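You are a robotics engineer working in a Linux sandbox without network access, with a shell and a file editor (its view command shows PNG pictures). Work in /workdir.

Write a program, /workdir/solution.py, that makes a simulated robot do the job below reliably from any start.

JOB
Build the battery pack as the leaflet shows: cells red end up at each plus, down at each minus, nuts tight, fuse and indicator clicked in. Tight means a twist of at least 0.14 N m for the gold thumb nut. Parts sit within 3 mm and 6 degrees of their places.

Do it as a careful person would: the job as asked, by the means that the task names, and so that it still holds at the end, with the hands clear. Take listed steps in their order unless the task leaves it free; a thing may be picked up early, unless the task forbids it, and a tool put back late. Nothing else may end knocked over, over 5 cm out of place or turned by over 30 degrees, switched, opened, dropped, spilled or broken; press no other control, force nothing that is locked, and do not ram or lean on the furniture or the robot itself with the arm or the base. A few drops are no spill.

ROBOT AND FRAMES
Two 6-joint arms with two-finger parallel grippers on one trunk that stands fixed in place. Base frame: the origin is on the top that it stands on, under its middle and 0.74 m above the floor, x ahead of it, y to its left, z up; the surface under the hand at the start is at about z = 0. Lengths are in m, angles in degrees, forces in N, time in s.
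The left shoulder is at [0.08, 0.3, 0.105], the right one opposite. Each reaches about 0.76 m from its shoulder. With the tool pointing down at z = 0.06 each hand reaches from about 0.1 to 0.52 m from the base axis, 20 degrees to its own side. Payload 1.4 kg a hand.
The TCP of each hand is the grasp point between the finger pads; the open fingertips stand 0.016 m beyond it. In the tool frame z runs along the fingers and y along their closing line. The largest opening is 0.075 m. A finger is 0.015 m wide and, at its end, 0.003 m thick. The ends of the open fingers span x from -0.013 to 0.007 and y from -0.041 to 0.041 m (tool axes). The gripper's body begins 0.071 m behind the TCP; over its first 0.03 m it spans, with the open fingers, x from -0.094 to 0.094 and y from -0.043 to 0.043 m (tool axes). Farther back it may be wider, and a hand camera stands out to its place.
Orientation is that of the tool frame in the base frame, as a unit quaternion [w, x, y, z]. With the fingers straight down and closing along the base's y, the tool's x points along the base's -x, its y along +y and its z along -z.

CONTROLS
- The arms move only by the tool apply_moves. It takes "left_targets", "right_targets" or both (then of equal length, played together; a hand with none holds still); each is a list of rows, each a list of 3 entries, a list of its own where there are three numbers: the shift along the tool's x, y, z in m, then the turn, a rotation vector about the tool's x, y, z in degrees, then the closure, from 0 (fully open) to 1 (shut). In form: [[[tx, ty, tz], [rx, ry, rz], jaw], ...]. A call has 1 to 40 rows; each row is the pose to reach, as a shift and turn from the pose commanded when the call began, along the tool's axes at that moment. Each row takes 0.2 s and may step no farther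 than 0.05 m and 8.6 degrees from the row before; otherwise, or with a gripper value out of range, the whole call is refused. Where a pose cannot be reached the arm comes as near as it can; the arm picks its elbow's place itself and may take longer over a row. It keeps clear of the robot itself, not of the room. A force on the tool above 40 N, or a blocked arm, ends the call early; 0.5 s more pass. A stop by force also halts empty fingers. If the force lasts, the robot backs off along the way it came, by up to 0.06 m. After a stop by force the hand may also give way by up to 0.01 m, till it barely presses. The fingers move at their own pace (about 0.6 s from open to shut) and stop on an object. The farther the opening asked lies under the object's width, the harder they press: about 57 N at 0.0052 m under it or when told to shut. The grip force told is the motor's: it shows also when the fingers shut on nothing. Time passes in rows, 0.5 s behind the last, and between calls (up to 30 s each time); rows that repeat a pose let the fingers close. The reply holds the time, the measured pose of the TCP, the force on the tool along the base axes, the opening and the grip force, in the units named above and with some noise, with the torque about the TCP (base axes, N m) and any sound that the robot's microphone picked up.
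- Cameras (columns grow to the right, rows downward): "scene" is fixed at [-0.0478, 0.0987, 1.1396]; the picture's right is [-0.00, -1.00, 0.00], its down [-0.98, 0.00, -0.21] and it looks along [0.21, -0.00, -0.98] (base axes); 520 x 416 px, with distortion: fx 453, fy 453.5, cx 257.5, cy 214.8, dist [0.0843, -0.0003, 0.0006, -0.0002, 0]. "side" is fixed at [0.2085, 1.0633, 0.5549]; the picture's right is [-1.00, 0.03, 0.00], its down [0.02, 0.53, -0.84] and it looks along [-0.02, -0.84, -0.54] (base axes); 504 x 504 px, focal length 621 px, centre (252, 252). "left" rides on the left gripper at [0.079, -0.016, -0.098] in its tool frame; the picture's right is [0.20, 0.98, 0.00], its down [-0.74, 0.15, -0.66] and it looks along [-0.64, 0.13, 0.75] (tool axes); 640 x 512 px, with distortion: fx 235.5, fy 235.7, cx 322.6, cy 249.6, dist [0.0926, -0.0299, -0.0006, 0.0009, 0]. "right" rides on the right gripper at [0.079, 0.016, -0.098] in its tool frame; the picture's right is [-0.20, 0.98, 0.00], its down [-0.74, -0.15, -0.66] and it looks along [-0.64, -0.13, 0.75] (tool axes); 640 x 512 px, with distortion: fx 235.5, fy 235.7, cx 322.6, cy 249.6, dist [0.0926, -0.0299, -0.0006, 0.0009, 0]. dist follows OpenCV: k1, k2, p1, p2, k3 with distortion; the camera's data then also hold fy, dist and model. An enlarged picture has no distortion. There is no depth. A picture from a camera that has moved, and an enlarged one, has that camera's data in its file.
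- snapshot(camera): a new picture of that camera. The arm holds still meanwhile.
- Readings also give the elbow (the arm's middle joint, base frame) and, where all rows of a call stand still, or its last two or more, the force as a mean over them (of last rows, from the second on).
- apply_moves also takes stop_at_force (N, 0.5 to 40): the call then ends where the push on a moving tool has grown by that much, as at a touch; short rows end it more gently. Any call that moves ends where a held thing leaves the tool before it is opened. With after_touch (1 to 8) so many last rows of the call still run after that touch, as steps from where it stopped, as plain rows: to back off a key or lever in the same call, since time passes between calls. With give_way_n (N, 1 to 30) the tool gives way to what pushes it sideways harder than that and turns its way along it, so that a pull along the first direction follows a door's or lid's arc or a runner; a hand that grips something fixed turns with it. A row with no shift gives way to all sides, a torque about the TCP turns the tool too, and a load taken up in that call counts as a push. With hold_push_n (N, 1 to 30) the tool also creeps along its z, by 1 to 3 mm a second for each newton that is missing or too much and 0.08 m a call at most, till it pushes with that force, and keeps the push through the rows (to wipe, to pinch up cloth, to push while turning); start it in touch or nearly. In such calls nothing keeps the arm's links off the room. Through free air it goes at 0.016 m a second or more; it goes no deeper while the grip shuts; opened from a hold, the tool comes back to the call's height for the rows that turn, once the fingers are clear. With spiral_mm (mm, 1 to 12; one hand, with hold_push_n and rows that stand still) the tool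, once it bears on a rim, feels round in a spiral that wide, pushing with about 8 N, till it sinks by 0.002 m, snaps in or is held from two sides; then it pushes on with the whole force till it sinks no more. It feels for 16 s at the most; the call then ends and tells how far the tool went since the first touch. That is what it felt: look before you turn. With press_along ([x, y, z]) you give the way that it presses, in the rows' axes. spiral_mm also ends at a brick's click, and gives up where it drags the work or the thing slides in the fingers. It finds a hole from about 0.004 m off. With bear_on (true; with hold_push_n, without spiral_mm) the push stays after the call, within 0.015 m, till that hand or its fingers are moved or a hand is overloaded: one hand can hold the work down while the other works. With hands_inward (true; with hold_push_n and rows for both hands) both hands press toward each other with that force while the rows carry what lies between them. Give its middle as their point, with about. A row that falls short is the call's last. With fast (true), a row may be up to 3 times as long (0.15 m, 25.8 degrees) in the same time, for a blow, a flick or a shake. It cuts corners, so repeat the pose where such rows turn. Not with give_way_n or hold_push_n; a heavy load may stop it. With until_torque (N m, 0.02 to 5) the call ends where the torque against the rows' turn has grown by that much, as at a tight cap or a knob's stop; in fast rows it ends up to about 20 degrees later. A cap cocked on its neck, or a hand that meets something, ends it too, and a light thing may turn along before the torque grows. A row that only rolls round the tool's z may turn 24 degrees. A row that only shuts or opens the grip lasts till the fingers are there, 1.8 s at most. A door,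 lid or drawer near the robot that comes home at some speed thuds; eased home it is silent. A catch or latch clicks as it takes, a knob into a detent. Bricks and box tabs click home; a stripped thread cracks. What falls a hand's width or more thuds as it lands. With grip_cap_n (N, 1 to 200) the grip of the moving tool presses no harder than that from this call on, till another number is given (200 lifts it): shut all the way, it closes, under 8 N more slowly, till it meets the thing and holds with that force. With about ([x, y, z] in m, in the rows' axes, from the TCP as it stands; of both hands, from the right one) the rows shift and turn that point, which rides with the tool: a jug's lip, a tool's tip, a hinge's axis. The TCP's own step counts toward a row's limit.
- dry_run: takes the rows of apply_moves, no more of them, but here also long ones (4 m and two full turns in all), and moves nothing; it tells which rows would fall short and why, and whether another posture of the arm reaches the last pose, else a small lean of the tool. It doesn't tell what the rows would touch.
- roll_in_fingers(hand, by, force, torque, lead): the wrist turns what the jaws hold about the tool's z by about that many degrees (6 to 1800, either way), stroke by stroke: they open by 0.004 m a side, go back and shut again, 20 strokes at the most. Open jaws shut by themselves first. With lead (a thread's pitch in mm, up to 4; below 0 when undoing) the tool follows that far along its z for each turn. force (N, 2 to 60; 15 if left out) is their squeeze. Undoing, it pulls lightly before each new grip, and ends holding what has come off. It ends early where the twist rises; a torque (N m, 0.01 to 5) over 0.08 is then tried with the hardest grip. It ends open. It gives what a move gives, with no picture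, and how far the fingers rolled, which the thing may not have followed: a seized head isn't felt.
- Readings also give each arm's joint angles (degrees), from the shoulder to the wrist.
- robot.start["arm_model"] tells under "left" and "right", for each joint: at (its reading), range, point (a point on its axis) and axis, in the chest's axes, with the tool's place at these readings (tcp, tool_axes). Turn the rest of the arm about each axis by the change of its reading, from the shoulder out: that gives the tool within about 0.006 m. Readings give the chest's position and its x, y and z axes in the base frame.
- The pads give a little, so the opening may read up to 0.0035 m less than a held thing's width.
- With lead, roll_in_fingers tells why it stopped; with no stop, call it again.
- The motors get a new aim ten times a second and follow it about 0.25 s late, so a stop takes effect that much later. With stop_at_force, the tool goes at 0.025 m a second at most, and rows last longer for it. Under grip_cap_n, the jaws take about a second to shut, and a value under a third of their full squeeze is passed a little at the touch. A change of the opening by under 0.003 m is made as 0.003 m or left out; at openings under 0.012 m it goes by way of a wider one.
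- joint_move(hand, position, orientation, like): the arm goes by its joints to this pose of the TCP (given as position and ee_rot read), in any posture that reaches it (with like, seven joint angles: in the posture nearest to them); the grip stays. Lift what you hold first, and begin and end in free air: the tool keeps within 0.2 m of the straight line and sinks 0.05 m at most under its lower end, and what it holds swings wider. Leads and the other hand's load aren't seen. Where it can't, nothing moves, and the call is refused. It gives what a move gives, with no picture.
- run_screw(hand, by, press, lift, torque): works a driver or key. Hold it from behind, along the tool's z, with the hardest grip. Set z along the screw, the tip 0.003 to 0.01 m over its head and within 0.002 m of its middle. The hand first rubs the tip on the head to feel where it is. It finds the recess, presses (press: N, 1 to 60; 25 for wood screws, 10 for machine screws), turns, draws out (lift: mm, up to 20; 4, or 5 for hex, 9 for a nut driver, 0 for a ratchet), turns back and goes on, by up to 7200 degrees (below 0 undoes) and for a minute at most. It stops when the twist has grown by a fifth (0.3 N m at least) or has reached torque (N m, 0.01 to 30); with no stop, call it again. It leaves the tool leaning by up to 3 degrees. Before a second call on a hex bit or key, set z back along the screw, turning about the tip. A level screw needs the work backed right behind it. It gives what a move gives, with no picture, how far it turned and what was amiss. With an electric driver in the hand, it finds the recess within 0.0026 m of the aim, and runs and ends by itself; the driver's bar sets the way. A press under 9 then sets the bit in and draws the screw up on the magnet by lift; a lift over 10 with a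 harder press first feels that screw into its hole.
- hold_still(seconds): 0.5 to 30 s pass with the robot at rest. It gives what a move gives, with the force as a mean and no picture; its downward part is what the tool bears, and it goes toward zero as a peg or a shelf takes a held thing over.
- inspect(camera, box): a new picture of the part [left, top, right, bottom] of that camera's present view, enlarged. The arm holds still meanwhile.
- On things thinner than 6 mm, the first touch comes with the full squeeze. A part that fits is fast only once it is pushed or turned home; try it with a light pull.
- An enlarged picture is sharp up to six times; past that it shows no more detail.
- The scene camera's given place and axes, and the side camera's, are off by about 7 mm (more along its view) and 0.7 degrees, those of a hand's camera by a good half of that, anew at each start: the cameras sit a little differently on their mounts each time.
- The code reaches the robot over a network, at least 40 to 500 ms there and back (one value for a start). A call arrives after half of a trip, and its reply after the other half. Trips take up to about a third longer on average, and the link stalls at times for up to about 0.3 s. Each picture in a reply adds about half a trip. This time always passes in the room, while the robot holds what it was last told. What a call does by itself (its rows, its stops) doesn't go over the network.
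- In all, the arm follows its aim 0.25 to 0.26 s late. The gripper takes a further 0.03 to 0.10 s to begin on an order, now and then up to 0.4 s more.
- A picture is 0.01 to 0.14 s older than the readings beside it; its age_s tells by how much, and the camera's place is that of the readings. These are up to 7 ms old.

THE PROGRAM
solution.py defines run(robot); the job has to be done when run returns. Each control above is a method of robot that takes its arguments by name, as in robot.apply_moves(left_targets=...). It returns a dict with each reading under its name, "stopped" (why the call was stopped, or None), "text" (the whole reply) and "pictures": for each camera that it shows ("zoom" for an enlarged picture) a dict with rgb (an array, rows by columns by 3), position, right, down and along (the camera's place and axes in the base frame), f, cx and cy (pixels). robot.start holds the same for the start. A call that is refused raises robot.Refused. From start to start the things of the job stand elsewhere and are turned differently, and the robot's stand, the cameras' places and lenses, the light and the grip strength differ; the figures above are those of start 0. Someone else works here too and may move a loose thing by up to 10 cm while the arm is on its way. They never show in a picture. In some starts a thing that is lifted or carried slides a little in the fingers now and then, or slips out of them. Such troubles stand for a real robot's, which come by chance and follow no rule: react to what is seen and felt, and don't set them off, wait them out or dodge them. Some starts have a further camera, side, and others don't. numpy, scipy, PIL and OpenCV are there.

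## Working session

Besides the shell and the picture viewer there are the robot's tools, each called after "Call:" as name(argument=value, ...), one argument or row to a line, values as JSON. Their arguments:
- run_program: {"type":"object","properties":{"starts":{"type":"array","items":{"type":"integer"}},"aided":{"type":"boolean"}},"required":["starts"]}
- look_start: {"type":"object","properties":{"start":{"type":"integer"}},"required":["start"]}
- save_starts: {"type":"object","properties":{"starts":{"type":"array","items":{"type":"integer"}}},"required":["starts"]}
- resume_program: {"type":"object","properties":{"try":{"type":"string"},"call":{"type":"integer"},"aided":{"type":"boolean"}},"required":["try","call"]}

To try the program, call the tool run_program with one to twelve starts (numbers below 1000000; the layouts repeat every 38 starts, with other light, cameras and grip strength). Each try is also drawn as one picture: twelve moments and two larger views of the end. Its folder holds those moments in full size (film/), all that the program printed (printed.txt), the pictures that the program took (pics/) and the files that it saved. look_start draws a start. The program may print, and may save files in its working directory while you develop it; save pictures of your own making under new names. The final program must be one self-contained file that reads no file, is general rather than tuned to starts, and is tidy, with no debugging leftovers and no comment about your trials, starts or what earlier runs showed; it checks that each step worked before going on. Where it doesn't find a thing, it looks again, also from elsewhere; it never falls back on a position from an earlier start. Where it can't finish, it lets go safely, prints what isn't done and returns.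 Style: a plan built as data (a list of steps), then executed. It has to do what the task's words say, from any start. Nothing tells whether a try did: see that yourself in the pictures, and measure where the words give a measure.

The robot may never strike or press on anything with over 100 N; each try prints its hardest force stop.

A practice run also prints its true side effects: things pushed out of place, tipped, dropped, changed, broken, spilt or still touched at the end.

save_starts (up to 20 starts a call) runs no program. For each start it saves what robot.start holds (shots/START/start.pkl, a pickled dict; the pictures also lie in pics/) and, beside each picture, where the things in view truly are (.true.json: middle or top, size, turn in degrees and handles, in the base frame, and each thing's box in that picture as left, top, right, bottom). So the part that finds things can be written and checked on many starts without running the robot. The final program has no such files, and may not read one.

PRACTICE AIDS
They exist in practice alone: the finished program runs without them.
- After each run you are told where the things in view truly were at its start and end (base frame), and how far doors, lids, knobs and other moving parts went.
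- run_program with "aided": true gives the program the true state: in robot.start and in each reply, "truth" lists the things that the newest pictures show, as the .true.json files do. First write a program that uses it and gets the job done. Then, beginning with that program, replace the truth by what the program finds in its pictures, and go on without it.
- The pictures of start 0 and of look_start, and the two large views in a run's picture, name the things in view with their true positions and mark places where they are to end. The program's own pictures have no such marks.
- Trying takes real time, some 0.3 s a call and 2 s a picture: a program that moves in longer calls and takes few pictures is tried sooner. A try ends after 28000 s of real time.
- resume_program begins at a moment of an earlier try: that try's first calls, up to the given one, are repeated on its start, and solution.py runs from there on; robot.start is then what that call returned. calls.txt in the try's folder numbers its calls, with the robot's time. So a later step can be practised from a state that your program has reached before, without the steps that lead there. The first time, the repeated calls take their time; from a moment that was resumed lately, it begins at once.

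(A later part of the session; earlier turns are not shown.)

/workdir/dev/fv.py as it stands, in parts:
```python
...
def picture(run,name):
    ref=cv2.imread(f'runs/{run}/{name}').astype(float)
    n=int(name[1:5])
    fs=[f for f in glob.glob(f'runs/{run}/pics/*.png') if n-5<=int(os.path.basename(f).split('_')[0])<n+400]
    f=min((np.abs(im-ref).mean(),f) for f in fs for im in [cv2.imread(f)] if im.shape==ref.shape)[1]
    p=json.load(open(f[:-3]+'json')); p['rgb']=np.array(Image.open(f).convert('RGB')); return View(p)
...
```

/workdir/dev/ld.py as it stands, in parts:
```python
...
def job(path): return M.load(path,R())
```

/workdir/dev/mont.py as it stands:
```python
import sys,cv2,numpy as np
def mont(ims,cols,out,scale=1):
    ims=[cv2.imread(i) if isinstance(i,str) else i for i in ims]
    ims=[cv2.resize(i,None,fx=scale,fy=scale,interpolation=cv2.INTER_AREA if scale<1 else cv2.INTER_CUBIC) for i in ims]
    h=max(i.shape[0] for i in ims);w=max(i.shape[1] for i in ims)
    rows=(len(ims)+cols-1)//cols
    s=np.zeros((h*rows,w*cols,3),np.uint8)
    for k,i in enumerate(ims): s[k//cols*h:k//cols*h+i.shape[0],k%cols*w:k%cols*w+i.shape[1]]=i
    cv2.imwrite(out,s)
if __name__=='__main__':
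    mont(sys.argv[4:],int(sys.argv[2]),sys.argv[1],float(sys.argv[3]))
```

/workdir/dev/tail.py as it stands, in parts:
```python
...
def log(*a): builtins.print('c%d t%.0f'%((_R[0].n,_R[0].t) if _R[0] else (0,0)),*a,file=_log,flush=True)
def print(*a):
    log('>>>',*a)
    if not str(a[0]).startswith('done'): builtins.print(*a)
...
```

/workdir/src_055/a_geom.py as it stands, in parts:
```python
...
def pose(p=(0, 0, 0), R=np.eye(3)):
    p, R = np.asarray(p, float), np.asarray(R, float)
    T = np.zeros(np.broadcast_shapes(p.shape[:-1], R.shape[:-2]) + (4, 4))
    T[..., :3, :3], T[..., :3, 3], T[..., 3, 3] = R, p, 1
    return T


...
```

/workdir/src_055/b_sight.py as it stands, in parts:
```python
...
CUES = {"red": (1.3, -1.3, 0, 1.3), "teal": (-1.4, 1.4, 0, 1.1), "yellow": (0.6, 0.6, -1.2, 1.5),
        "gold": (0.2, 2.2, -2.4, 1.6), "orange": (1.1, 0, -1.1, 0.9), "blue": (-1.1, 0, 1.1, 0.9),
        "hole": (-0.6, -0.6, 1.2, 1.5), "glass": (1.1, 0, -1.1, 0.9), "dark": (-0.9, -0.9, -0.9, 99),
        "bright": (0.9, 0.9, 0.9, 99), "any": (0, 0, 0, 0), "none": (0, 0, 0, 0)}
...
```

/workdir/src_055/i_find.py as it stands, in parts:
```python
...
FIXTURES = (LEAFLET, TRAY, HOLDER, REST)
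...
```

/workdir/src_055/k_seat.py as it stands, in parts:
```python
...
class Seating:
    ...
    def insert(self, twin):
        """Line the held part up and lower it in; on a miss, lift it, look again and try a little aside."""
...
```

View /workdir/runs/055_start85/film.png

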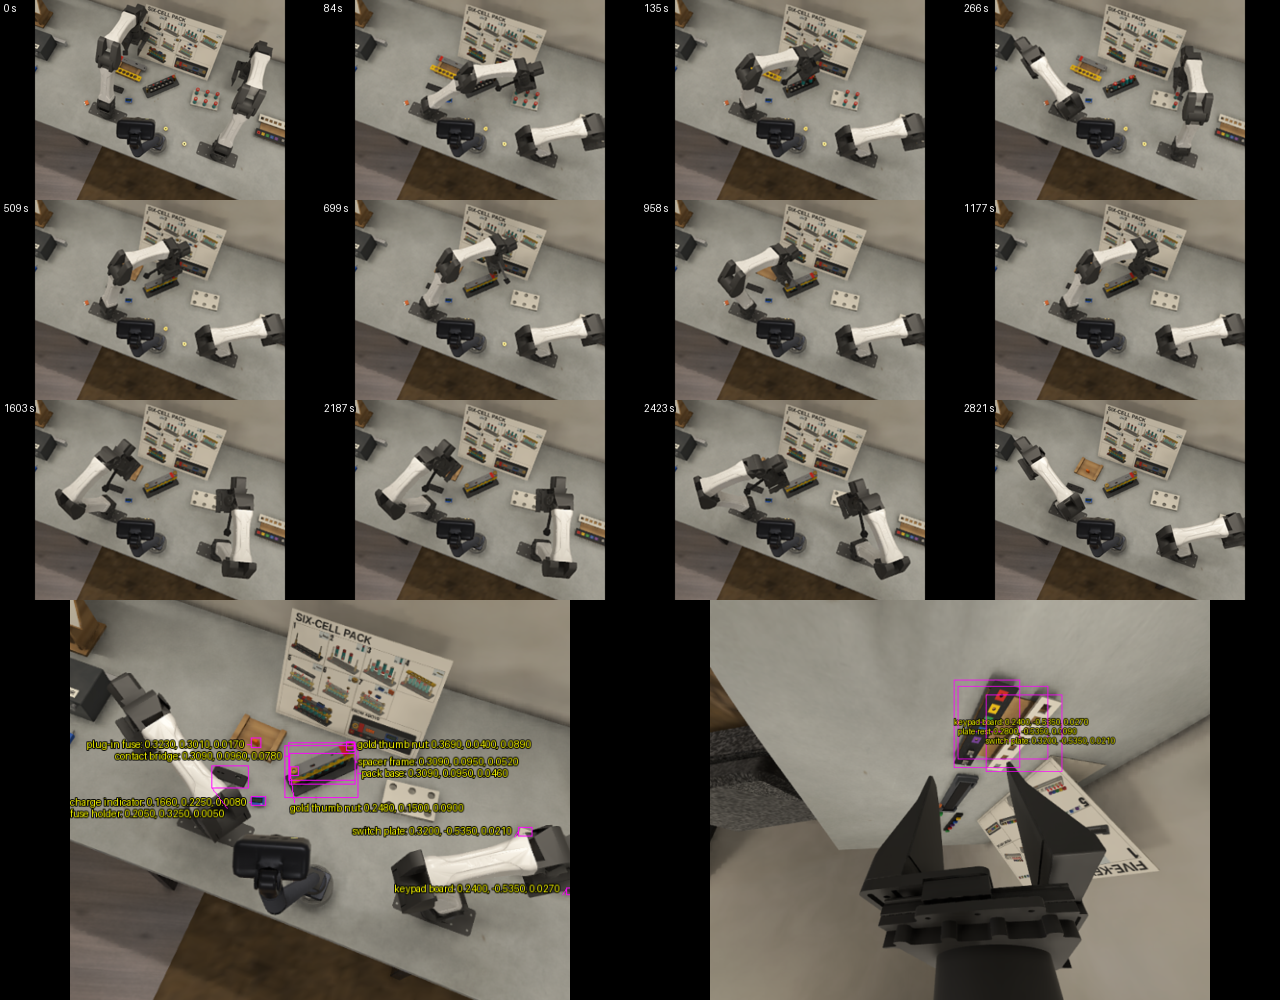

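```bash
cd /workdir; for f in runs/04[5-9]*/log.txt runs/05*/log.txt; do grep -A4 "gripped w .* F 1[0-9]$" $f | grep -v "look\|plan\|^--" | cut -c1-110 | tr '\n' '|' | sed "s#^#$(dirname $f | xargs basename): #"; echo; done | grep -v '^$' | cut -c1-420 | head -40; python3 dev/mont.py view/m.png 2 1.0 runs/055_start85/f1155.jpg runs/055_start85/f1467.jpg; python3 -c "
import cv2
im=cv2.imread('runs/055_start85/f1132.jpg'); print(im.shape)"
```

```text
048_start47: c1633 t1602     gripped w 31.0 F 14|c1636 t1613    !! apply_moves {} stopped in row 13 (left hand): the held thing left the tool; the commanded po|c1636 t1613 >>> fuse clicked in: the left arm was stopped: stopped in row 13 (left hand): the held thing left |c1652 t1620   find fuse orange scene 0.91@0.26,0.55 0.90@0.26,0.52 0.89@0.26,0.52 0.85@0.26,0.52|
052_start21: c168 t241     gripped w 29.4 F 14|c176 t263 >>> fuse clicked in: the fuse was moved to where it can be gripped|c185 t274   find fuse orange left 0.97@0.16,0.20 0.97@0.16,0.20 0.75@0.17,0.23 0.75@0.17,0.23|c185 t274   found ['fuse'] missing []|
052_start23: c152 t222     gripped w 30.2 F 14|c160 t248 >>> fuse clicked in: the fuse was moved to where it can be gripped|c167 t256   find fuse orange left 0.94@0.12,0.10 0.94@0.12,0.10 0.71@0.13,0.13 0.71@0.13,0.12|c167 t256   found ['fuse'] missing []|
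052_start25: c165 t204     gripped w 29.1 F 14|c174 t234 >>> fuse clicked in: the fuse was moved to where it can be gripped|c183 t244   find fuse orange left 0.97@0.12,0.12 0.65@0.12,0.12 0.55@0.15,0.10 0.50@0.13,0.12|c183 t244   found ['fuse'] missing []|
052_start31: c233 t293     gripped w 28.3 F 13|c242 t323 >>> fuse clicked in: the fuse was moved to where it can be gripped|c249 t331   find fuse orange left 0.97@0.10,0.50 0.79@0.12,0.48 0.78@0.12,0.48 0.77@0.12,0.48|c249 t331   found ['fuse'] missing []|c305 t418     gripped w 24.8 F 14|c308 t423    !! apply_moves {} stopped in row 7 (left hand): the held thing left the tool; the commanded pose |c308 t423 >>> indic
052_start47: c291 t257     gripped w 31.0 F 12|c299 t283 >>> fuse clicked in: the fuse was moved to where it can be gripped|c309 t298   find fuse orange right 0.91@0.17,-0.08 0.52@0.18,-0.11 0.51@0.18,-0.11 0.49@0.17,-0.11|c309 t298   found ['fuse'] missing []|
053_start59: c1287 t1730     gripped w 24.8 F 14|c1296 t1758 >>> fuse clicked in: the fuse was moved to where it can be gripped|c1303 t1770   find fuse orange left 0.94@0.19,0.20 0.94@0.19,0.20 0.60@0.19,0.21 0.59@0.19,0.20|c1303 t1770   found ['fuse'] missing []|
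053_start61: c1783 t2298     gripped w 30.9 F 14|c1791 t2320 >>> fuse clicked in: the fuse was moved to where it can be gripped|c1798 t2329   find fuse orange left 0.97@0.15,0.10 0.97@0.15,0.10 0.65@0.16,0.12 0.65@0.16,0.12|c1798 t2329   found ['fuse'] missing []|
053_start66: c1134 t1226     gripped w 23.7 F 11|c1138 t1243    !! apply_moves {'left hand out of reach, approached as far as the arm can': 'row 12 (row 12: th|c1138 t1243 >>> fuse clicked in: the left arm was stopped: row 12 (row 12: the arm would meet the other arm; s|c1142 t1248    !! apply_moves {'left hand out of reach, approached as far as the arm can': 'row 1 (row 1: the |
053_start67: c1319 t1526     gripped w 23.6 F 15|c1321 t1528    !! balk left 6 [ 92.29  24.34  84.49  71.44 102.13 -63.53] [119.26 -62.27  95.02]|c1321 t1528 >>> fuse clicked in: the robot itself is in the left arm's way|
055_start61: c398 t571     gripped w 17.3 F 15|c406 t585 >>> cell red end down at minus 3: the cell was moved to where it can be gripped|c413 t593   find cell red right 0.92@0.36,-0.44 0.92@0.36,-0.44 0.92@0.36,-0.44 0.38@0.31,-0.43|c413 t593   found ['cell'] missing []|
055_start66: c1191 t1269     gripped w 23.7 F 12|c1199 t1300 >>> fuse clicked in: the fuse was moved to where it can be gripped|c1210 t1317   find fuse orange right 0.93@0.11,-0.02 0.92@0.11,-0.02 0.57@0.12,0.01 0.39@0.12,-0.02|c1210 t1317   found ['fuse'] missing []|
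055_start72: c1225 t1276     gripped w 23.6 F 15|c1233 t1297 >>> fuse clicked in: the fuse was moved to where it can be gripped|c1240 t1307   find fuse orange left 0.94@0.21,0.28 0.62@0.21,0.31 0.61@0.21,0.31 0.60@0.21,0.31|c1240 t1307   found ['fuse'] missing []|
055_start75: c1164 t1485     gripped w 31.0 F 15|c1167 t1504    !! apply_moves {} stopped in row 7 (left hand): the held thing left the tool; the commanded pos|c1167 t1504 >>> fuse clicked in: the left arm was stopped: stopped in row 7 (left hand): the held thing left t|c1183 t1511   find fuse orange scene 0.00@0.16,0.35 0.00@0.16,0.35 0.00@0.16,0.35 -0.04@0.16,0.36|c1227 t1579     gripped w 29.2 F 12|c1235 t1611 >>>
055_start76: c1218 t1418     gripped w 42.9 F 15|c1226 t1435 >>> indicator clicked in: the indicator was moved to where it can be gripped|c1234 t1446   find indicator blue left 0.99@0.17,0.31 0.99@0.17,0.31 0.87@0.17,0.31 0.75@0.18,0.31|c1234 t1446   found ['indicator'] missing []|
055_start85: c1100 t1396     gripped w 31.1 F 15|c1103 t1412    !! apply_moves {} stopped in row 14 (left hand): the held thing left the tool; the commanded po|c1103 t1412 >>> fuse clicked in: the left arm was stopped: stopped in row 14 (left hand): the held thing left |c1119 t1421   found [] missing ['fuse']|
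(1191, 1486, 3)
```

View /workdir/view/m.png

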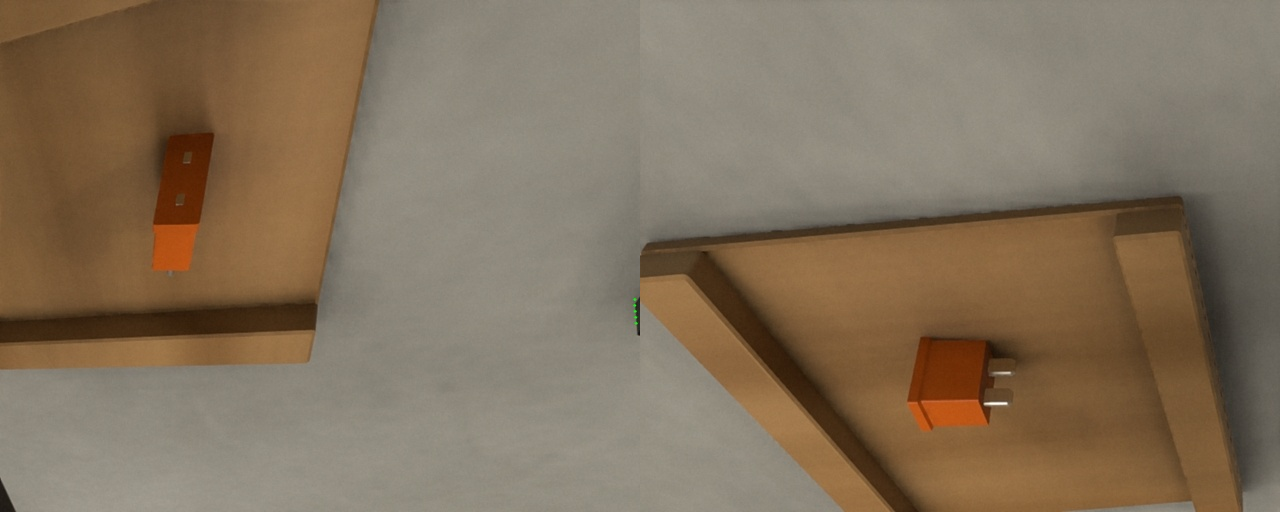

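```bash
cd /workdir; grep -v "creep\|find \|found \[\] " runs/055_start61/log.txt | awk '/STEP 9/{p=1} /STEP 10/{p=0} p' | cut -c1-200 | awk '/fingers shut to 0/{q=1} {a[NR]=$0; if(q&&!n)n=NR} END{for(i=n-32;i<n+26;i++)print a[i]}'; echo; grep "stroke\|>>>" runs/055_start61/log.txt | awk '/nut 2 on its stud$/{p=1} p' | sed 's/\[.*\]//' | cut -c1-150
```

```text
c683 t994 STEP 9 nut 2 on its stud real 1053
c683 t994   plan nut [ 222.96 -302.35    0.03] R+0@7 1.0 6s
c688 t1004     look r nut 0.83/98 d0.5 a0.1
c692 t1007     look r nut 0.82/99 d1.0 a0.1
c699 t1018 >>> nut 2 on its stud: the fingers shut to 0 mm on the nut
c706 t1028   found ['nut'] missing []
c706 t1028   plan nut [ 177.66 -291.06    0.46] R+30@9 2.9 4s
c709 t1041     look r nut 0.66/97 d2.4 a0.8
c713 t1044     look r nut 0.68/98 d0.7 a0.4
c718 t1051     gripped w 19.7 F 57
c720 t1054     look r nut 0.90/67 d11.1 a8.5
c720 t1054   plan nut [ 168.54 -272.14   16.72] R-26@16 2.2 2s
c723 t1059     look r nut 0.84/66 d0.1 a0.3
c724 t1059     look r nut 0.97/38 d0.4 a0.6; bas 0.98/295 d3.2 a0.3; bri 0.96/248 d0.4 a0.2; cel 0.00/0 d0.0 a0.0
c732 t1068     look r nut 0.88/69 d0.2 a0.4; bas 1.00/191 d0.3 a0.0; bri 0.92/154 d0.3 a0.1; cel 0.00/0 d0.0 a0.0
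c732 t1068     doubt 13.7 0.34 F [-0.7  0.   0.2]
c739 t1076     look r nut 0.81/66 d0.3 a0.2; bas 1.00/188 d0.4 a0.1; bri 0.92/156 d0.2 a0.0; cel 0.00/0 d0.0 a0.0
c739 t1076     seen 0.6 1.04 F [ 0.3 -1.1  0.4]
c744 t1084     look r nut 0.78/93 d1.4 a0.3; bas 1.00/132 d0.4 a0.2; bri 0.83/150 d0.2 a0.1; cel 0.00/0 d0.0 a0.0
c744 t1084     home 1.4 0.15 F [ 0.6  0.1 -0.4]
c749 t1095     look r bas 0.67/273 d1.5 a0.2; bri 0.98/194 d0.0 a0.1; nut 0.79/71 d2.4 a0.3
c751 t1097     look r bas 0.66/221 d2.1 a0.3; bri 0.97/169 d0.2 a0.1; nut 0.83/96 d0.6 a0.3
c759 t1110     look r bas 1.00/27 d0.3 a0.1; bri 0.92/87 d0.7 a0.2; nut 0.78/96 d0.6 a0.2
c764 t1117     look r bas 0.77/146 d0.7 a0.1; bri 0.98/151 d0.3 a0.3; nut 0.90/97 d0.7 a0.3
c764 t1117     stroke 240 h 3.84 [] r yaw -108.8 False push 0 tilt 0 dz -4.8 -3.4
c772 t1130     look r bas 1.00/27 d0.2 a0.0; bri 0.90/93 d0.4 a0.1; nut 0.81/96 d0.2 a0.1
c776 t1136     look r bas 0.85/129 d1.4 a0.2; bri 0.98/146 d0.4 a0.1; nut 0.81/96 d0.2 a0.1
c776 t1136     stroke 240 h 3.00 [] r yaw -108.7 False push 0 tilt 0 dz -3.7 -3.8
c784 t1148     look r bas 1.00/33 d0.5 a0.1; bri 0.91/80 d0.2 a0.1; nut 0.80/96 d0.2 a0.0
c788 t1154     look r bas 0.65/195 d0.9 a0.1; bri 0.98/150 d0.2 a0.1; nut 0.84/97 d0.1 a0.0

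c825 t1210 >>> done: nut 2 on its stud
c883 t1276     stroke 240 h 0.37  l yaw 99.4 False push 0 tilt 0 dz -1.2 -0.2
c982 t1396     stroke 234 h 1.03  r yaw 99.1 False push 0 tilt 0 dz -2.5 -0.7
c1021 t1450     stroke 112 h -0.07  l yaw 95.8 False push 10 tilt 0 dz -0.9 -0.7
c1092 t1540     stroke 240 h 0.62  r yaw 95.2 False push 0 tilt 0 dz -2.1 0.0
c1156 t1618     stroke 234 h -0.19  l yaw 95.3 False push 10 tilt 0 dz -3.4 -1.2
c1261 t1747     stroke 240 h 0.35 [-0.03  0.05  0.1   0.06  0.11  0.09  0.09  0.09  0.09  0.09  0.1   0.13  0.14  0.13  0.15  0.16  0.17  0.17  0.17  
c1330 t1836     stroke 234 h -0.32  l yaw 94.8 False push 10 tilt 0 dz -2.7 -1.4
c1434 t1962     stroke 240 h 0.08 [0.01 0.07 0.08 0.06 0.08 0.09 0.1  0.11 0.13 0.12 0.23 0.18 0.18 0.17 0.08 0.15 0.16 0.09 0.12 0.13 0.13 0.07 0.15 
c1502 t2049     stroke 234 h -0.27  l yaw 94.4 False push 10 tilt 0 dz -2.4 -1.1
c1578 t2146     stroke 232 h -0.26  r yaw 93.1 True push 0 tilt 0 dz 0.2 2.2
c1638 t2218     stroke 80 h 0.03  l yaw 92.9 True push 10 tilt 0 dz -3.8 -0.2
c1639 t2221 >>> done: both nuts tight
c1685 t2292 >>> fuse clicked in: the base is not where it was
c1771 t2408 >>> done: fuse clicked in
c2000 t2734 >>> indicator clicked in: the indicator does not go in
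c2035 t2782 >>> indicator clicked in: the indicator has not clicked in
c2057 t2816 >>> done: indicator clicked in
```

```bash
cd /workdir; grep -v "find \|found \[\] " runs/055_start88/log.txt | awk '/STEP 12/{p=1} p' | cut -c1-170 | tail -52; for s in 66 70 72 74 75 76 78 81 88; do echo $s $(grep stroke runs/055_start$s/log.txt | sed 's/.* dz //' | awk '{if($1<a||NR==1)a=$1; if($2<b||NR==1)b=$2; if($2>c)c=$2} END{print NR,a,b,c}') $(grep stroke runs/055_start$s/log.txt | sed 's/.*yaw \([-0-9.]*\) .*/\1/' | sed -n '1p;$p'); done
```

```text
c1297 t1290     look r ind 0.95/109 d0.0 a0.1; bas 0.84/459 d0.7 a0.1; bri 1.00/190 d0.1 a0.0; fus 0.83/35 d0.1 a0.1
c1303 t1294     look r ind 0.96/122 d0.0 a0.1; bas 0.87/378 d0.2 a0.0; bri 1.00/143 d0.1 a0.0; fus 0.84/41 d0.1 a0.0
c1303 t1294     doubt 14.2 0.29 F [ 1.  -0.2  0.7]
c1304 t1296     creep 8.4 0.99 F [ 0.3  0.  -0.6]
c1305 t1297     creep 8.3 1.06 F [-1.  0. -1.]
c1306 t1297     creep 8.2 0.54 F [ 0.5 -0.5  0.1]
c1307 t1298     creep 6.5 1.45 F [ 0.4  1.1 -0.6]
c1308 t1299     creep 5.4 0.90 F [1.3 0.1 0.4]
c1309 t1300     creep 4.4 0.13 F [0.2 0.3 1.9]
c1310 t1301     creep 4.3 0.34 F [1.8 0.7 4.1]
c1311 t1302     creep 4.1 0.25 F [ 0.5 -0.1  5.8]
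c1312 t1302     look r ind 0.97/125 d0.0 a0.1; bas 0.82/426 d0.3 a0.1; bri 0.98/143 d0.1 a0.0; fus 1.00/32 d0.0 a0.0
c1312 t1302     seen 4.1 1.17 F [ 0.5 -0.1  5.8]
c1313 t1304     press -0.1 6.00 F [0.1 0.  5.3]
c1314 t1305     press 0.5 10.00 F [-1.1  0.3  9. ]
c1315 t1306     press 0.9 13.00 F [-0.7 -0.4 11.7]
c1316 t1307     press 1.4 16.00 F [-1.7 -0.1 16.9]
c1317 t1308     press 1.8 19.00 F [-2.2 -0.1 17.7]
c1318 t1310     press 2.2 22.00 F [-0.3 -0.4 23.2]
c1319 t1311     press 2.5 25.00 F [-1.   0.8 26.4]
c1320 t1312     press 2.9 28.00 F [-1.9  0.6 26. ]
c1321 t1313    !! apply_moves {'heard': 'snap'} stopped in row 3 (right hand): the force on the tool passed its limit at 40 N (the readings are from after the stop); the 
c1322 t1315 >>> indicator clicked in: the right arm was stopped: stopped in row 3 (right hand): the force on the tool passed its limit at 40 N (the readings are from afte
c1328 t1321   plan indicator [ 404.73 -193.14   90.33] R-1@12 1.1 0s
c1332 t1323     look r ind 0.97/175 d0.0 a0.0
c1333 t1323       pack 0.12/840 off 2.5
c1333 t1323     look r ind 0.82/89 d0.0 a0.0; bas 0.85/400 d0.8 a0.2; bri 0.97/167 d0.5 a0.4; fus 0.87/32 d0.0 a0.0
c1341 t1330       pack 0.46/852 off 4.4
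c1341 t1330     look r ind 0.96/122 d0.0 a0.0; bas 0.82/462 d2.8 a0.1; bri 0.98/142 d0.4 a0.3; fus 1.00/32 d0.1 a0.0
c1341 t1330     doubt -0.3 0.27 F [ 1.6  1.  -9.8]
c1342 t1330     look r ind 0.94/96 d0.0 a0.0; bas 0.82/448 d0.1 a0.0; bri 1.00/144 d0.0 a0.0; fus 1.00/29 d0.0 a0.0
c1342 t1330     seen -0.4 0.26 F [ 1.6  1.  -9.8]
c1343 t1334     press 13.3 6.00 F [ 1.  -1.4 -1.3]
c1345 t1335       pack 0.42/753 off 2.9
c1345 t1335     look r ind 0.00/0 d0.0 a0.0; bas 0.91/342 d3.2 a0.3; bri 0.99/140 d0.3 a0.1; fus 0.85/41 d0.3 a0.1
c1345 t1335     firm -0.7 0.44 F [ 3.5 -2.2  2.1]
c1348 t1340     look r ind 0.94/116 d2.8 a0.8; bas 0.86/432 d1.8 a0.8; bri 1.00/148 d1.0 a0.8; fus 0.84/42 d0.5 a0.3
c1348 t1340     home 1.1 1.70 F [-3.9 -1.8 -1.3]
c1348 t1340 >>> indicator clicked in: the indicator has not clicked in
c1355 t1348     look r ind 0.94/121 d1.1 a0.7; bas 1.00/197 d0.3 a0.2; bri 0.89/117 d0.2 a0.1; fus 0.48/33 d0.0 a0.0
c1362 t1356     press 1.1 6.00 F [-2.1 -0.1  6. ]
c1363 t1357     press 1.6 10.00 F [ 1.2  1.3 12.8]
c1364 t1358     press 1.6 13.00 F [ 0.5  0.2 12.4]
c1365 t1360     press 1.8 16.00 F [-0.5 -0.5 14.4]
c1366 t1361     press 2.1 19.00 F [-1.   0.4 18.5]
c1367 t1362     press 2.5 22.00 F [-1.6 -0.7 22. ]
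c1368 t1363     press 5.9 25.00 F [-1.5 -0.3 24.6]
c1369 t1365     press 8.1 28.00 F [-1.6 -0.9 27.8]
c1373 t1372     look r ind 0.94/131 d1.6 a0.2; bas 1.00/164 d0.2 a0.0; bri 0.98/191 d0.2 a0.1; fus 0.66/45 d0.8 a0.1
c1373 t1372     home -0.3 0.34 F [-0.4 -0.2  0. ]
c1373 t1372 >>> done: indicator clicked in
c1381 t1383 END real 2179
66 26 -2.5 1.1 4.6 -19.4 -17.3
70 18 -3.3 0.7 3.3 8.2 7.9
72 21 -3.6 -2.4 2.8 176.1 174.4
74 25 -2.6 -0.7 5.0 35.8 34.2
75 18 -2.9 -1.2 3.3 -99.1 -101.4
76 18 -3.7 -0.9 2.6 44.6 44.1
78 29 -4.6 0.0 4.6 3.6 1.1
81 26 -3.5 -0.4 4.7 3.9 3.6
88 19 -2.3 -0.8 t1150 -55.3 c1177 t1150 stroke 232 h -0.35 [0.1 0.15 0.12 0.12 0.14 0.14 0.14 0.16 0.2 0.08 0.05 0.06 0.08 0.08 0.08 0.13 0.09 0.08 0.1 0.08 0.11 0.12 0.06 0.11 0.12 0.12 0.1 0.1 0.11 0.07 0.13 0.12 0.15 0.1 0.15 0.15 0.1 0.37 0.42
```

```bash
cd /workdir; grep -v "creep" runs/055_start61/log.txt | awk '$1=="c788"{p=1} /STEP 10/{p=0} p' | cut -c1-170; grep -h "'heard'" runs/05*/log.txt | grep -o "!! [a-z_]* {'heard': '[a-z ,]*'" | sort | uniq -c; cat src/g_eyes.py | sed -n 20,135p
```

```text
c788 t1154     look r bas 0.65/195 d0.9 a0.1; bri 0.98/150 d0.2 a0.1; nut 0.84/97 d0.1 a0.0
c788 t1154     stroke 240 h 2.30 [] r yaw -108.7 False push 0 tilt 0 dz -3.5 -2.5
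c796 t1166     look r bas 1.00/27 d0.5 a0.1; bri 0.98/88 d0.5 a0.1; nut 0.79/96 d0.3 a0.0
c800 t1172       pack 0.14/432 off 4.2
c800 t1172       pack 0.33/380 off 5.6
c800 t1172     look r bas 0.16/124 d0.0 a0.0; bri 0.26/145 d0.0 a0.0; nut 0.22/39 d0.0 a0.0
c800 t1172 >>> nut 2 on its stud: the pack is not where it was
c818 t1188   find base dark scene 0.87@0.33,-0.02 0.87@0.33,-0.02 0.87@0.33,-0.02 0.22@0.06,-0.30
c818 t1188   found ['base'] missing []
c821 t1203     look l bas 0.97/64 d0.7 a0.2; bri 0.68/164 d0.2 a0.1; nut 0.94/56 d1.0 a0.2
c823 t1206     look l bas 0.93/32 d0.5 a0.4; bri 0.86/91 d0.2 a0.1; nut 0.83/95 d0.3 a0.1
c825 t1210 >>> done: nut 2 on its stud
      1 !! apply_moves {'heard': 'pop'
     65 !! apply_moves {'heard': 'snap'
      2 !! apply_moves {'heard': 'thud'


def joined(thing, riders):
    """The shape of a thing together with the parts that are fitted to it."""
    return Shape(thing.shape.solids + [Solid(carry(inv(thing.pose) @ rider.pose, solid.corners) / MM, solid.cue)
                                       for rider in riders for solid in rider.shape.solids], thing.shape.marks)


def tempered(fit, shape):
    """A fit with the trust taken out that small errors of the shape and the lens don't allow."""
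    ray = carry(fit.T, shape.middle)
    ray_own = fit.T[:3, :3].T @ unit(ray)
    floor = spread_of(0.1, 0.06 + 0.006 / shape.radius)
    floor[:3, :3] += np.outer(ray_own, ray_own) * (np.linalg.norm(ray) * 0.00008 / shape.radius) ** 2
    A = adjoint(pose(shape.middle))
    keep = np.linalg.inv(np.eye(6) + fit.information @ A @ floor @ A.T)
    information = keep @ fit.information
    return Fit(fit.T, (information + information.T) / 2, keep @ fit.pull, fit.score, fit.count)


class Eyes:
    """Takes pictures and tells the belief what they show."""

    def __init__(self, bench):
        self.bench, self.robot, self.belief = bench, bench.robot, bench.belief
        self.cameras = {arm.side: arm.camera for arm in bench.arms}
        self.lenses = {name: View(picture) for name, picture in self.robot.start["pictures"].items()}
        for name, view in self.lenses.items():
            if name not in self.cameras:
                self.cameras[name] = Body(self.belief, view.told, spread_of((7, 7, 12), 0.7))

    def picture(self, name, box=None):
        if box is None:
            view = View(self.robot.snapshot(camera=name)["pictures"][name])
        else:
            view = View(self.robot.inspect(camera=name, box=box)["pictures"]["zoom"])
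        for arm in self.bench.arms:
            if arm.side == name:
                arm.moved_to(arm.chain.solve(view.told @ inv(CAMERA_MOUNTS[name])))
        view.name, view.pose = name, self.cameras[name].pose
        return view

    def panorama(self, name, tiles=3):
        """All that a camera sees, pieced together from enlarged pictures."""
        size = self.lenses[name].size
        span = size / tiles + 6
        corners = np.array(list(itertools.product(np.linspace(0, 1, tiles), repeat=2))) * (size - 1 - span)
        views = [self.picture(name, [int(v) for v in np.r_[corner, corner + span]]) for corner in corners]
        f = views[len(views) // 2].f[0]
        low = np.min([-view.c / view.f * f for view in views], 0)
        high = np.max([(view.size - view.c) / view.f * f for view in views], 0)
        width, height = (high - low).astype(int)
        total, weight = np.zeros((height, width, 3), np.float32), np.zeros((height, width, 1), np.float32)
        for view in views:
            warp = np.c_[np.diag(f / view.f), -view.c * f / view.f - low]
            share = cv2.distanceTransform(np.pad(np.ones(view.size[::-1] - 2, np.uint8), 1), cv2.DIST_C, 3)
            share = cv2.warpAffine(share, warp, (width, height))[..., None]
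            total += cv2.warpAffine(view.rgb, warp, (width, height), borderMode=cv2.BORDER_REPLICATE) * share
            weight += share
        x, y, z, position = views[-1].told[:3].T
        whole = View({"rgb": np.where(weight > 0, total / np.maximum(weight, 1e-6), 128).astype(np.uint8), "position": position,
                      "right": x, "down": y, "along": z, "f": f, "cx": -low[0], "cy": -low[1]})
        whole.name, whole.pose = name, self.cameras[name].pose
        return whole

    def close_up(self, name, points, margin=0.008):
        """A picture of the part of a camera's view that holds the points."""
        lens = self.lenses[name]
        local = carry(inv(self.cameras[name].pose), points)
        uv = np.clip(lens.pixels(local), 0, lens.size - 1)
        per_metre = lens.f[0] / max(np.median(local[:, 2]), 0.05)
        share = ((np.ptp(uv, axis=0) + 2 * margin * per_metre) / lens.size).max()
        size = lens.size * max(share, per_metre / FINEST, 1 / 6)
        if share > 0.9:
            return self.picture(name)
        corner = np.clip((uv.min(0) + uv.max(0) - size) / 2, 0, lens.size - 1 - size)
        return self.picture(name, [int(v) for v in np.r_[corner, corner + size]])

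    def arm_hiders(self, arms, seer=None):
        found = []
        for arm in arms:
            hand = hand_shape(arm.side, arm.opening)
            if arm.side == seer:
                found.append((Shape(hand.solids[:8]), arm.pose, 0.0015))
            else:
                found += [(hand, arm.pose, 0.0015), (arm.limbs(), pose(), 0.0)]
        return found

    def hiders(self, things, arms, seer=None):
        """What may stand between a camera and things: shapes with their poses and margins."""
        return [(other.shape, other.pose, 0.0012) for other in self.bench.things
                if other not in things and gap(other.pose, things[0].pose)[0] < 0.3] + self.arm_hiders(arms, seer)

    def hiders_for(self, name, things):
        back = inv(self.cameras[name].pose)
        return [(shape, back @ T, grow) for shape, T, grow in self.hiders(things, self.bench.arms, name)]

    def relation(self, view, thing):
        return self.cameras[view.name].frame().inverse() @ thing.frame()

    def fit(self, view, thing, doubt, riders=()):
        frame, shape = self.relation(view, thing), joined(thing, riders)
        return tempered(fit_shape(view, shape, frame.T, self.belief.spread(frame) + doubt,
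                                  self.hiders_for(view.name, [thing, *riders])), shape)

    def learn(self, view, thing, fit):
        self.belief.learn(lambda: self.relation(view, thing), fit)
        view.pose = self.cameras[view.name].pose

    def measure(self, view, thing, doubts):
        """Find a thing in a picture; if it isn't where it was, allow in turn for the doubts about it."""
        best = None
        for k, doubt in enumerate(doubts):
            fit = self.fit(view, thing, doubt)
            if best is None or fit.score > best[0].score + 0.04:
                best = (fit, k)
```

```bash
cd /workdir; sed -n 1,140p src/b_sight.py | grep -n "cue\|CUE\|^def \|^class \|^[A-Z_]* =" | head -50; sed -n 175,378p src/b_sight.py
```

```text
14:CUES = {"red": (1.3, -1.3, 0, 1.3), "teal": (-1.4, 1.4, 0, 1.1), "yellow": (0.6, 0.6, -1.2, 1.5),
18:GLARE = math.log(218 + 12)
19:EDGE_TRUST = 0.3
20:EDGE_SWELL = 0.6
23:class View:
86:class Solid:
89:    def __init__(self, corners, cue):
91:        self.cue = cue
134:class Mark:
137:    def __init__(self, outline, cue, window=None):
139:        self.cue = cue
    layers = [(z0 + bevel, 0), (z1 - bevel, 0)] + ([(z0, bevel), (z1, bevel)] if bevel else [])
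    return Solid(np.vstack([oblong(x, y, z, length - 2 * b, width - 2 * b, max(round_by - b, 0))
                            for z, b in layers]), cue)


def turned(x, y, profile, cue, n=24, phase=0.0):
    return Solid(np.vstack([ring(x, y, z, r, n, phase) for z, r in profile]), cue)


def along_outline(loop, uv, spacing):
    """Points at even spacing in the picture round a closed loop, and the loop's direction there."""
    step = np.roll(loop, -1, 0) - loop
    length = np.linalg.norm(np.roll(uv, -1, 0) - uv, axis=1)
    ends = np.cumsum(length)
    count = int(min(max(ends[-1] / spacing, 8), 400))
    s = (np.arange(count) + 0.5) * ends[-1] / count
    k = np.minimum(np.searchsorted(ends, s), len(loop) - 1)
    part = 1 - (ends[k] - s) / np.maximum(length[k], 1e-9)
    return loop[k] + step[k] * part[:, None], step[k]


def seen_through(eye, points, loop):
    """Which rays from the eye through the points pass inside a convex loop."""
    sides = np.cross(loop - eye, np.roll(loop, -1, 0) - eye)
    side = (points - eye) @ sides.T
    return (side > 0).all(1) | (side < 0).all(1)


def outlines(view, shape, T, others=(), spacing=5.0):
    """The shape's visible outline points at the pose T (camera frame).

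    Gives the points (shape's frame), the outward normals in the picture and the cues."""
    eye = inv(T)[:3, 3]
    found = []

    def add(loop, cue, own=None, through=None, depth=None):
        uv = view.pixels(carry(T, loop))
        p, d = along_outline(loop, uv, spacing)
        if through is not None:
            keep = seen_through(eye, p, through)
            p, d = p[keep], d[keep]
        area = np.sum(uv[:, 0] * np.roll(uv[:, 1], -1) - uv[:, 1] * np.roll(uv[:, 0], -1))
        near = np.ones(len(p)) if depth is None else (depth[0] - eye) @ depth[1] / ((p - eye) @ depth[1])
        found.append((p, d * np.sign(area), [cue] * len(p), np.full(len(p), -1 if own is None else own), near))

    for k, solid in enumerate(shape.solids):
        local = carry(T, solid.corners)
        if solid.cue != "none" and local[:, 2].min() > 0.01:
            flat_uv = (local[:, :2] / local[:, 2:]).astype(np.float32)
            add(solid.corners[cv2.convexHull(flat_uv * 1000, returnPoints=False)[:, 0]], solid.cue, own=k)
    for mark in shape.marks:
        if unit(eye - mark.outline[0]) @ mark.normal > 0.15 and carry(T, mark.outline)[:, 2].min() > 0.01:
            if mark.window is None:
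                add(mark.outline, mark.cue)
            else:
                add(mark.outline, mark.cue, through=mark.window, depth=(mark.window[0], mark.normal))
                add(mark.window, mark.cue, through=mark.outline)
    if not found:
        return np.zeros((0, 3)), np.zeros((0, 2)), np.array([], str)
    p, d, cue, own, near = (np.concatenate([f[i] for f in found]) for i in range(5))
    local = carry(T, p)
    keep = view.within(view.pixels(local), 3)
    reach = np.linalg.norm(p - eye, axis=1)
    for k, solid in enumerate(shape.solids):
        hit, first = solid.crossing(eye, p)
        hidden = hit & (first < near - np.where(own < 0, 0.003, 0.0003) / reach)
        keep &= (own == k) | ~(hidden | (hit & (own >= 0) & (cue == solid.cue)))
    for other, where, grow in others:
        back = inv(where)
        there = carry(back, local)
        for solid in other.solids:
            hit, first = solid.crossing(back[:3, 3], there, grow)
            keep &= ~(hit & (first < near + grow / reach))
    p, d, cue, local = p[keep], d[keep], cue[keep], local[keep]
    ahead = local + d @ T[:3, :3].T * (1e-4 / np.linalg.norm(d, axis=1, keepdims=True))
    t = view.pixels(ahead) - view.pixels(local)
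    t /= np.maximum(np.linalg.norm(t, axis=1, keepdims=True), 1e-9)
    return p, np.c_[t[:, 1], -t[:, 0]], cue


def cue_match(inner, outer, cue):
    """How well the log colours on both sides of outline points (first axis) suit their cues."""
    kinds = np.array([CUES[c] for c in cue], np.float32)
    full = kinds[:, 3:]
    gold, orange = ((np.asarray(cue) == name)[:, None] for name in ("gold", "orange"))

    def value(log):
        tint = np.einsum("nkc,nc->nk", log, kinds[:, :3])
        shine = gold + orange * np.clip(5 * tint - 0.75, 0, 1)
        return np.clip(tint + shine * 10 * np.maximum(log[..., 0] - GLARE, 0), -full, full)

    match, plain = value(inner) - value(outer), ~kinds.any(1)
    match[plain] = np.linalg.norm((inner - outer)[plain], axis=2) * 1.5
    return match / 0.5


def sample(image, uv):
    uv = uv.astype(np.float32)
    return cv2.remap(image, uv[..., 0], uv[..., 1], cv2.INTER_LINEAR, borderMode=cv2.BORDER_REPLICATE)


def edges_along(view, uv, normal, cue, reach):
    """The strengths and exact places of the right kind of edges, pixel by pixel along each normal."""
    colour = sample(view.smooth, uv[:, None] + normal[:, None] * np.arange(-reach - 4, reach + 5)[None, :, None])
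    slope = np.linalg.norm(colour[:, 4:-2] - colour[:, 2:-4], axis=2)
    log = np.log(colour + 12)
    left, mid, right = slope[:, :-2], slope[:, 1:-1], slope[:, 2:]
    peak = (mid >= left) & (mid > right)
    strength = np.clip(cue_match(log[:, 2:-6], log[:, 6:-2], cue), 0, 1) * mid / (mid + 8) * peak
    return strength, np.arange(-reach, reach + 1) + 0.5 * (right - left) / np.maximum(2 * mid - left - right, 1e-6) * peak


def picture_slopes(view, T, p):
    """The pixels of a shape's points, and how they move as the shape is nudged."""
    local = carry(T, p)
    uv = view.pixels(local)
    by_shift = np.stack([view.pixels(local + 1e-5 * e) - uv for e in T[:3, :3].T], 2) / 1e-5
    return uv, np.concatenate([by_shift, np.cross(p[:, None], by_shift)], 2)


class Fit:
    """A shape's pose in a camera's frame, what the picture tells of it, and how well it matched."""

    def __init__(self, T, information=np.zeros((6, 6)), pull=np.zeros(6), score=0.0, count=0):
        self.T, self.information, self.pull, self.score, self.count = T, information, pull, score, count


class Fitter:
    """Lays a shape's outlines on a picture's edges, from a guess with the covariance spread."""

    def __init__(self, view, shape, guess, spread, others=()):
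        self.view, self.shape, self.guess, self.spread, self.others = view, shape, guess, spread, others
        self.prior = np.linalg.inv(spread)
        self.rng = np.random.default_rng(0)

    def scatter(self, T, scale, count):
        """Random nudges of the pose T, how well each suits the picture, and how each moves the outline's pixels."""
        view = self.view
        p, normal, cue = outlines(view, self.shape, T, self.others, spacing=6)
        if len(p) < 8:
            return np.zeros((1, 6)), np.zeros(1), np.zeros((1, 1, 2))
        thin = slice(None, None, 1 + len(p) // 160)
        p, normal, cue = p[thin], normal[thin], cue[thin]
        uv, slopes = picture_slopes(view, T, p)
        trials = self.rng.standard_normal((count, 6)) @ np.linalg.cholesky(self.spread).T * scale
        trials[0] = 0
        at = np.swapaxes(slopes @ trials.T, 1, 2)
        depth = float(np.clip(rms(at) / 3, 2.0, math.sqrt(max(np.linalg.eigvalsh(np.cov(uv.T))[0], 16)) / 2))
        shrink = depth / 2
        small = cv2.resize(view.smooth, None, fx=1 / shrink, fy=1 / shrink, interpolation=cv2.INTER_AREA)
        log = np.log(small + 12)
        inner, outer = (sample(log, (at + (uv + side * depth * normal)[:, None] + 0.5) / shrink - 0.5)
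                        for side in (-1, 1))
        total = trials + offset(self.guess, T)
        return trials, np.tanh(cue_match(inner, outer, cue)).mean(0) - 0.003 * ((total @ self.prior) * total).sum(1), at

    def search(self, T, scale, count, keep=1):
        """The best of many random poses round T, and how many pixels they were spread over."""
        trials, merit, at = self.scatter(T, scale, count)
        best, loose = [], rms(at)
        for k in np.argsort(-merit)[:60]:
            if len(best) < keep and merit[k] > 0.7 * merit.max() and all(rms(at[:, k] - at[:, j]) > 0.6 * loose for j in best):
                best.append(k)
        return [nudge(T, trials[k]) for k in best or [0]], loose

    def polish(self, T, widths):
        prior = block_diag(self.prior, EDGE_SWELL ** -2)
        swell = 0.0
        for width in widths:
            p, normal, cue = outlines(self.view, self.shape, T, self.others)
            if len(p) < 10:
                return Fit(self.guess)
            uv, slopes = picture_slopes(self.view, T, p)
            J = np.c_[np.einsum("ni,nij->nj", normal, slopes), np.ones(len(p))]
            strength, place = edges_along(self.view, uv, normal, cue, int(3 * width) + 1)
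            step, rows, behind = np.r_[np.zeros(6), swell], np.arange(len(p)), np.r_[offset(self.guess, T), 0]
            for _ in range(4):
                like = strength * np.exp(-0.5 * ((place - (J @ step)[:, None]) / width) ** 2)
                best = like.argmax(1)
                weight = like[rows, best]
                information = (J.T * weight) @ J * EDGE_TRUST
                pull = (J.T * weight) @ place[rows, best] * EDGE_TRUST
                step = np.linalg.solve(information + prior, pull - prior @ behind)
            T, swell = nudge(T, step[:6]), step[6]
        share = information[:6, 6] / (information[6, 6] + prior[6, 6])
        return Fit(T, information[:6, :6] - np.outer(share, information[:6, 6]), (pull - information @ step)[:6],
                   float(np.minimum(weight / 0.5, 1).mean()), len(p))

    def fit(self):
        starts, loose = self.search(self.guess, 1.3, 1500, keep=3)
        fits = []
        for T in starts if loose > 2.5 else [self.guess]:
            scale, left = 1.3, loose
            while left > 6:
                scale, left = scale * 0.45, left * 0.45
                T = self.search(T, scale, 500)[0][0]
            fits.append(self.polish(T, np.geomspace(np.clip(loose / 2, 3, 14), 1.2, 3 if loose < 6 else 7)))
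            if fits[-1].score > 0.9:
                break
        return max(fits, key=lambda fit: fit.score)


def fit_shape(view, shape, guess, spread, others=()):
    return Fitter(view, shape, guess, spread, others).fit()
```

```bash
cd /workdir; sed -n 8,20p src/b_sight.py; cat dev/lies.py; cat > /tmp/t.py <<'EOF'
import sys; sys.path.insert(0,'/workdir/dev')
from fv import *
import glob
j=job(glob.glob('/workdir/runs/055_start85/s11_*.pkl')[0]); b=j.bench
for name,side,pts in (('f1155.jpg','left',[(185,180),(175,245),(100,200),(250,100),(150,325),(150,350)]),('f1467.jpg','left',[(310,370),(310,412),(200,300),(400,420),(110,360)])):
    v=picture('055_start85',name)
    rgb=v.smooth; table=np.median(rgb[:60,400:].reshape(-1,3),0)
    hsv=cv2.cvtColor(rgb/table,cv2.COLOR_RGB2HSV)
    for x,y in pts: print(name,x,y,rgb[y,x],hsv[y,x],np.log(rgb[y,x]+12)@np.array(CUES['orange'][:3]))
im=cv2.imread('runs/055_start85/f1119.jpg'); print(im.shape)
sc=j.eyes.cameras['scene'].pose
print([ (t.kind.name,t.pose[:3,3]) for t in b.things if t.kind in FIXTURES])
cv2.imwrite('view/m.png',cv2.resize(im[250:750,150:750],None,fx=2,fy=2))
EOF
OMP_NUM_THREADS=1 python3 /tmp/t.py
```

```text
from a_geom import *

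# ------------------------------------------------------------------- sight

# What rises from outside an outline to inside it: weights for log red, green and blue, and its full value.
CUES = {"red": (1.3, -1.3, 0, 1.3), "teal": (-1.4, 1.4, 0, 1.1), "yellow": (0.6, 0.6, -1.2, 1.5),
        "gold": (0.2, 2.2, -2.4, 1.6), "orange": (1.1, 0, -1.1, 0.9), "blue": (-1.1, 0, 1.1, 0.9),
        "hole": (-0.6, -0.6, 1.2, 1.5), "glass": (1.1, 0, -1.1, 0.9), "dark": (-0.9, -0.9, -0.9, 99),
        "bright": (0.9, 0.9, 0.9, 99), "any": (0, 0, 0, 0), "none": (0, 0, 0, 0)}
GLARE = math.log(218 + 12)
EDGE_TRUST = 0.3
EDGE_SWELL = 0.6
"""python3 dev/lies.py kind runglob...: rerun the finder on close-ups, merits by lie"""
import sys,glob,re; sys.path.insert(0,'/workdir/dev')
from fv import *
name=sys.argv[1]; kind,count,clues=[x for x in INVENTORY if x[0].name==name][0]
for g in sys.argv[2:]:
  for d in sorted(glob.glob('runs/'+g)):
    run=d.split('/')[1]; seen=0
    for m in re.finditer(r'c(\d+) t\d+   find %s \w+ (left|right) (.*)'%name,open(d+'/log.txt').read()):
        call,side=int(m[1]),m[2]; seen+=1
        st=[(int(re.search(r'_(\d+)\.pkl',f)[1]),f) for f in glob.glob(d+'/s*_*.pkl')]; st=[x for x in st if x[0]<call]
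        if not st or seen>2 or not os.path.exists(d+'/f%04d.jpg'%call): continue
        j=job('/workdir/'+max(st)[1])
        for t in j.bench.things: t.__dict__.setdefault('faint',False); t.__dict__.setdefault('missed_at',None)
        v=picture(run,'f%04d.jpg'%call); arm=j.bench.arms[side=='right']; arm.moved_to(arm.chain.solve(v.told@inv(CAMERA_MOUNTS[side])))
        v.name=side; v.pose=arm.camera.pose
        for th in j.bench.all_of(kind):
            if not th.step: j.bench.lose(th)
        v=j.finder.prepared(v); best={}
        for s in j.finder.sightings(v,kind,clues[0],1):
            k=round((v.pose@s.fit.T)[2,2]); best[k]=max(best.get(k,0),round(s.merit,2))
        print(run,call,sorted(best.items(),key=lambda x:-x[1]),'was',m[3][:4],flush=True)
f1155.jpg 185 180 [91.4  37.48  4.91] [23.35  0.94  0.65] 1.9914657115936278
f1155.jpg 175 245 [180.19  81.31  21.1 ] [23.26  0.87  1.28] 1.9349155426025397
f1155.jpg 100 200 [112.15  80.82  50.26] [29.2   0.49  0.8 ] 0.7591086387634274
f1155.jpg 250 100 [132.66  97.18  63.08] [28.73  0.46  0.95] 0.7214270591735842
f1155.jpg 150 325 [64.09 40.58 18.12] [29.76  0.68  0.46] 1.0193218708038332
f1155.jpg 150 350 [155.68 116.29  72.38] [31.45  0.47  1.11] 0.7554306983947752
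f1467.jpg 310 370 [112.76  46.64   7.59] [22.95  0.92  0.81] 2.0367664813995368
f1467.jpg 310 412 [188.44  84.04  20.6 ] [23.22  0.87  1.36] 1.9979333162307744
f1467.jpg 200 300 [146.13 108.56  68.27] [30.66  0.47  1.06] 0.745882320404053
f1467.jpg 400 420 [119.09  86.98  53.  ] [30.58  0.49  0.86] 0.7716153144836424
f1467.jpg 110 360 [138.94 101.11  61.65] [30.34  0.49  1.  ] 0.7893855571746827
(1191, 1486, 3)
[('leaflet', array([0.42, 0.09, 0.01])), ('cell tray', array([ 0.31, -0.14,  0.  ])), ('fuse holder', array([0.2 , 0.34, 0.  ])), ('rest', array([ 0.33,  0.31, -0.  ]))]
```

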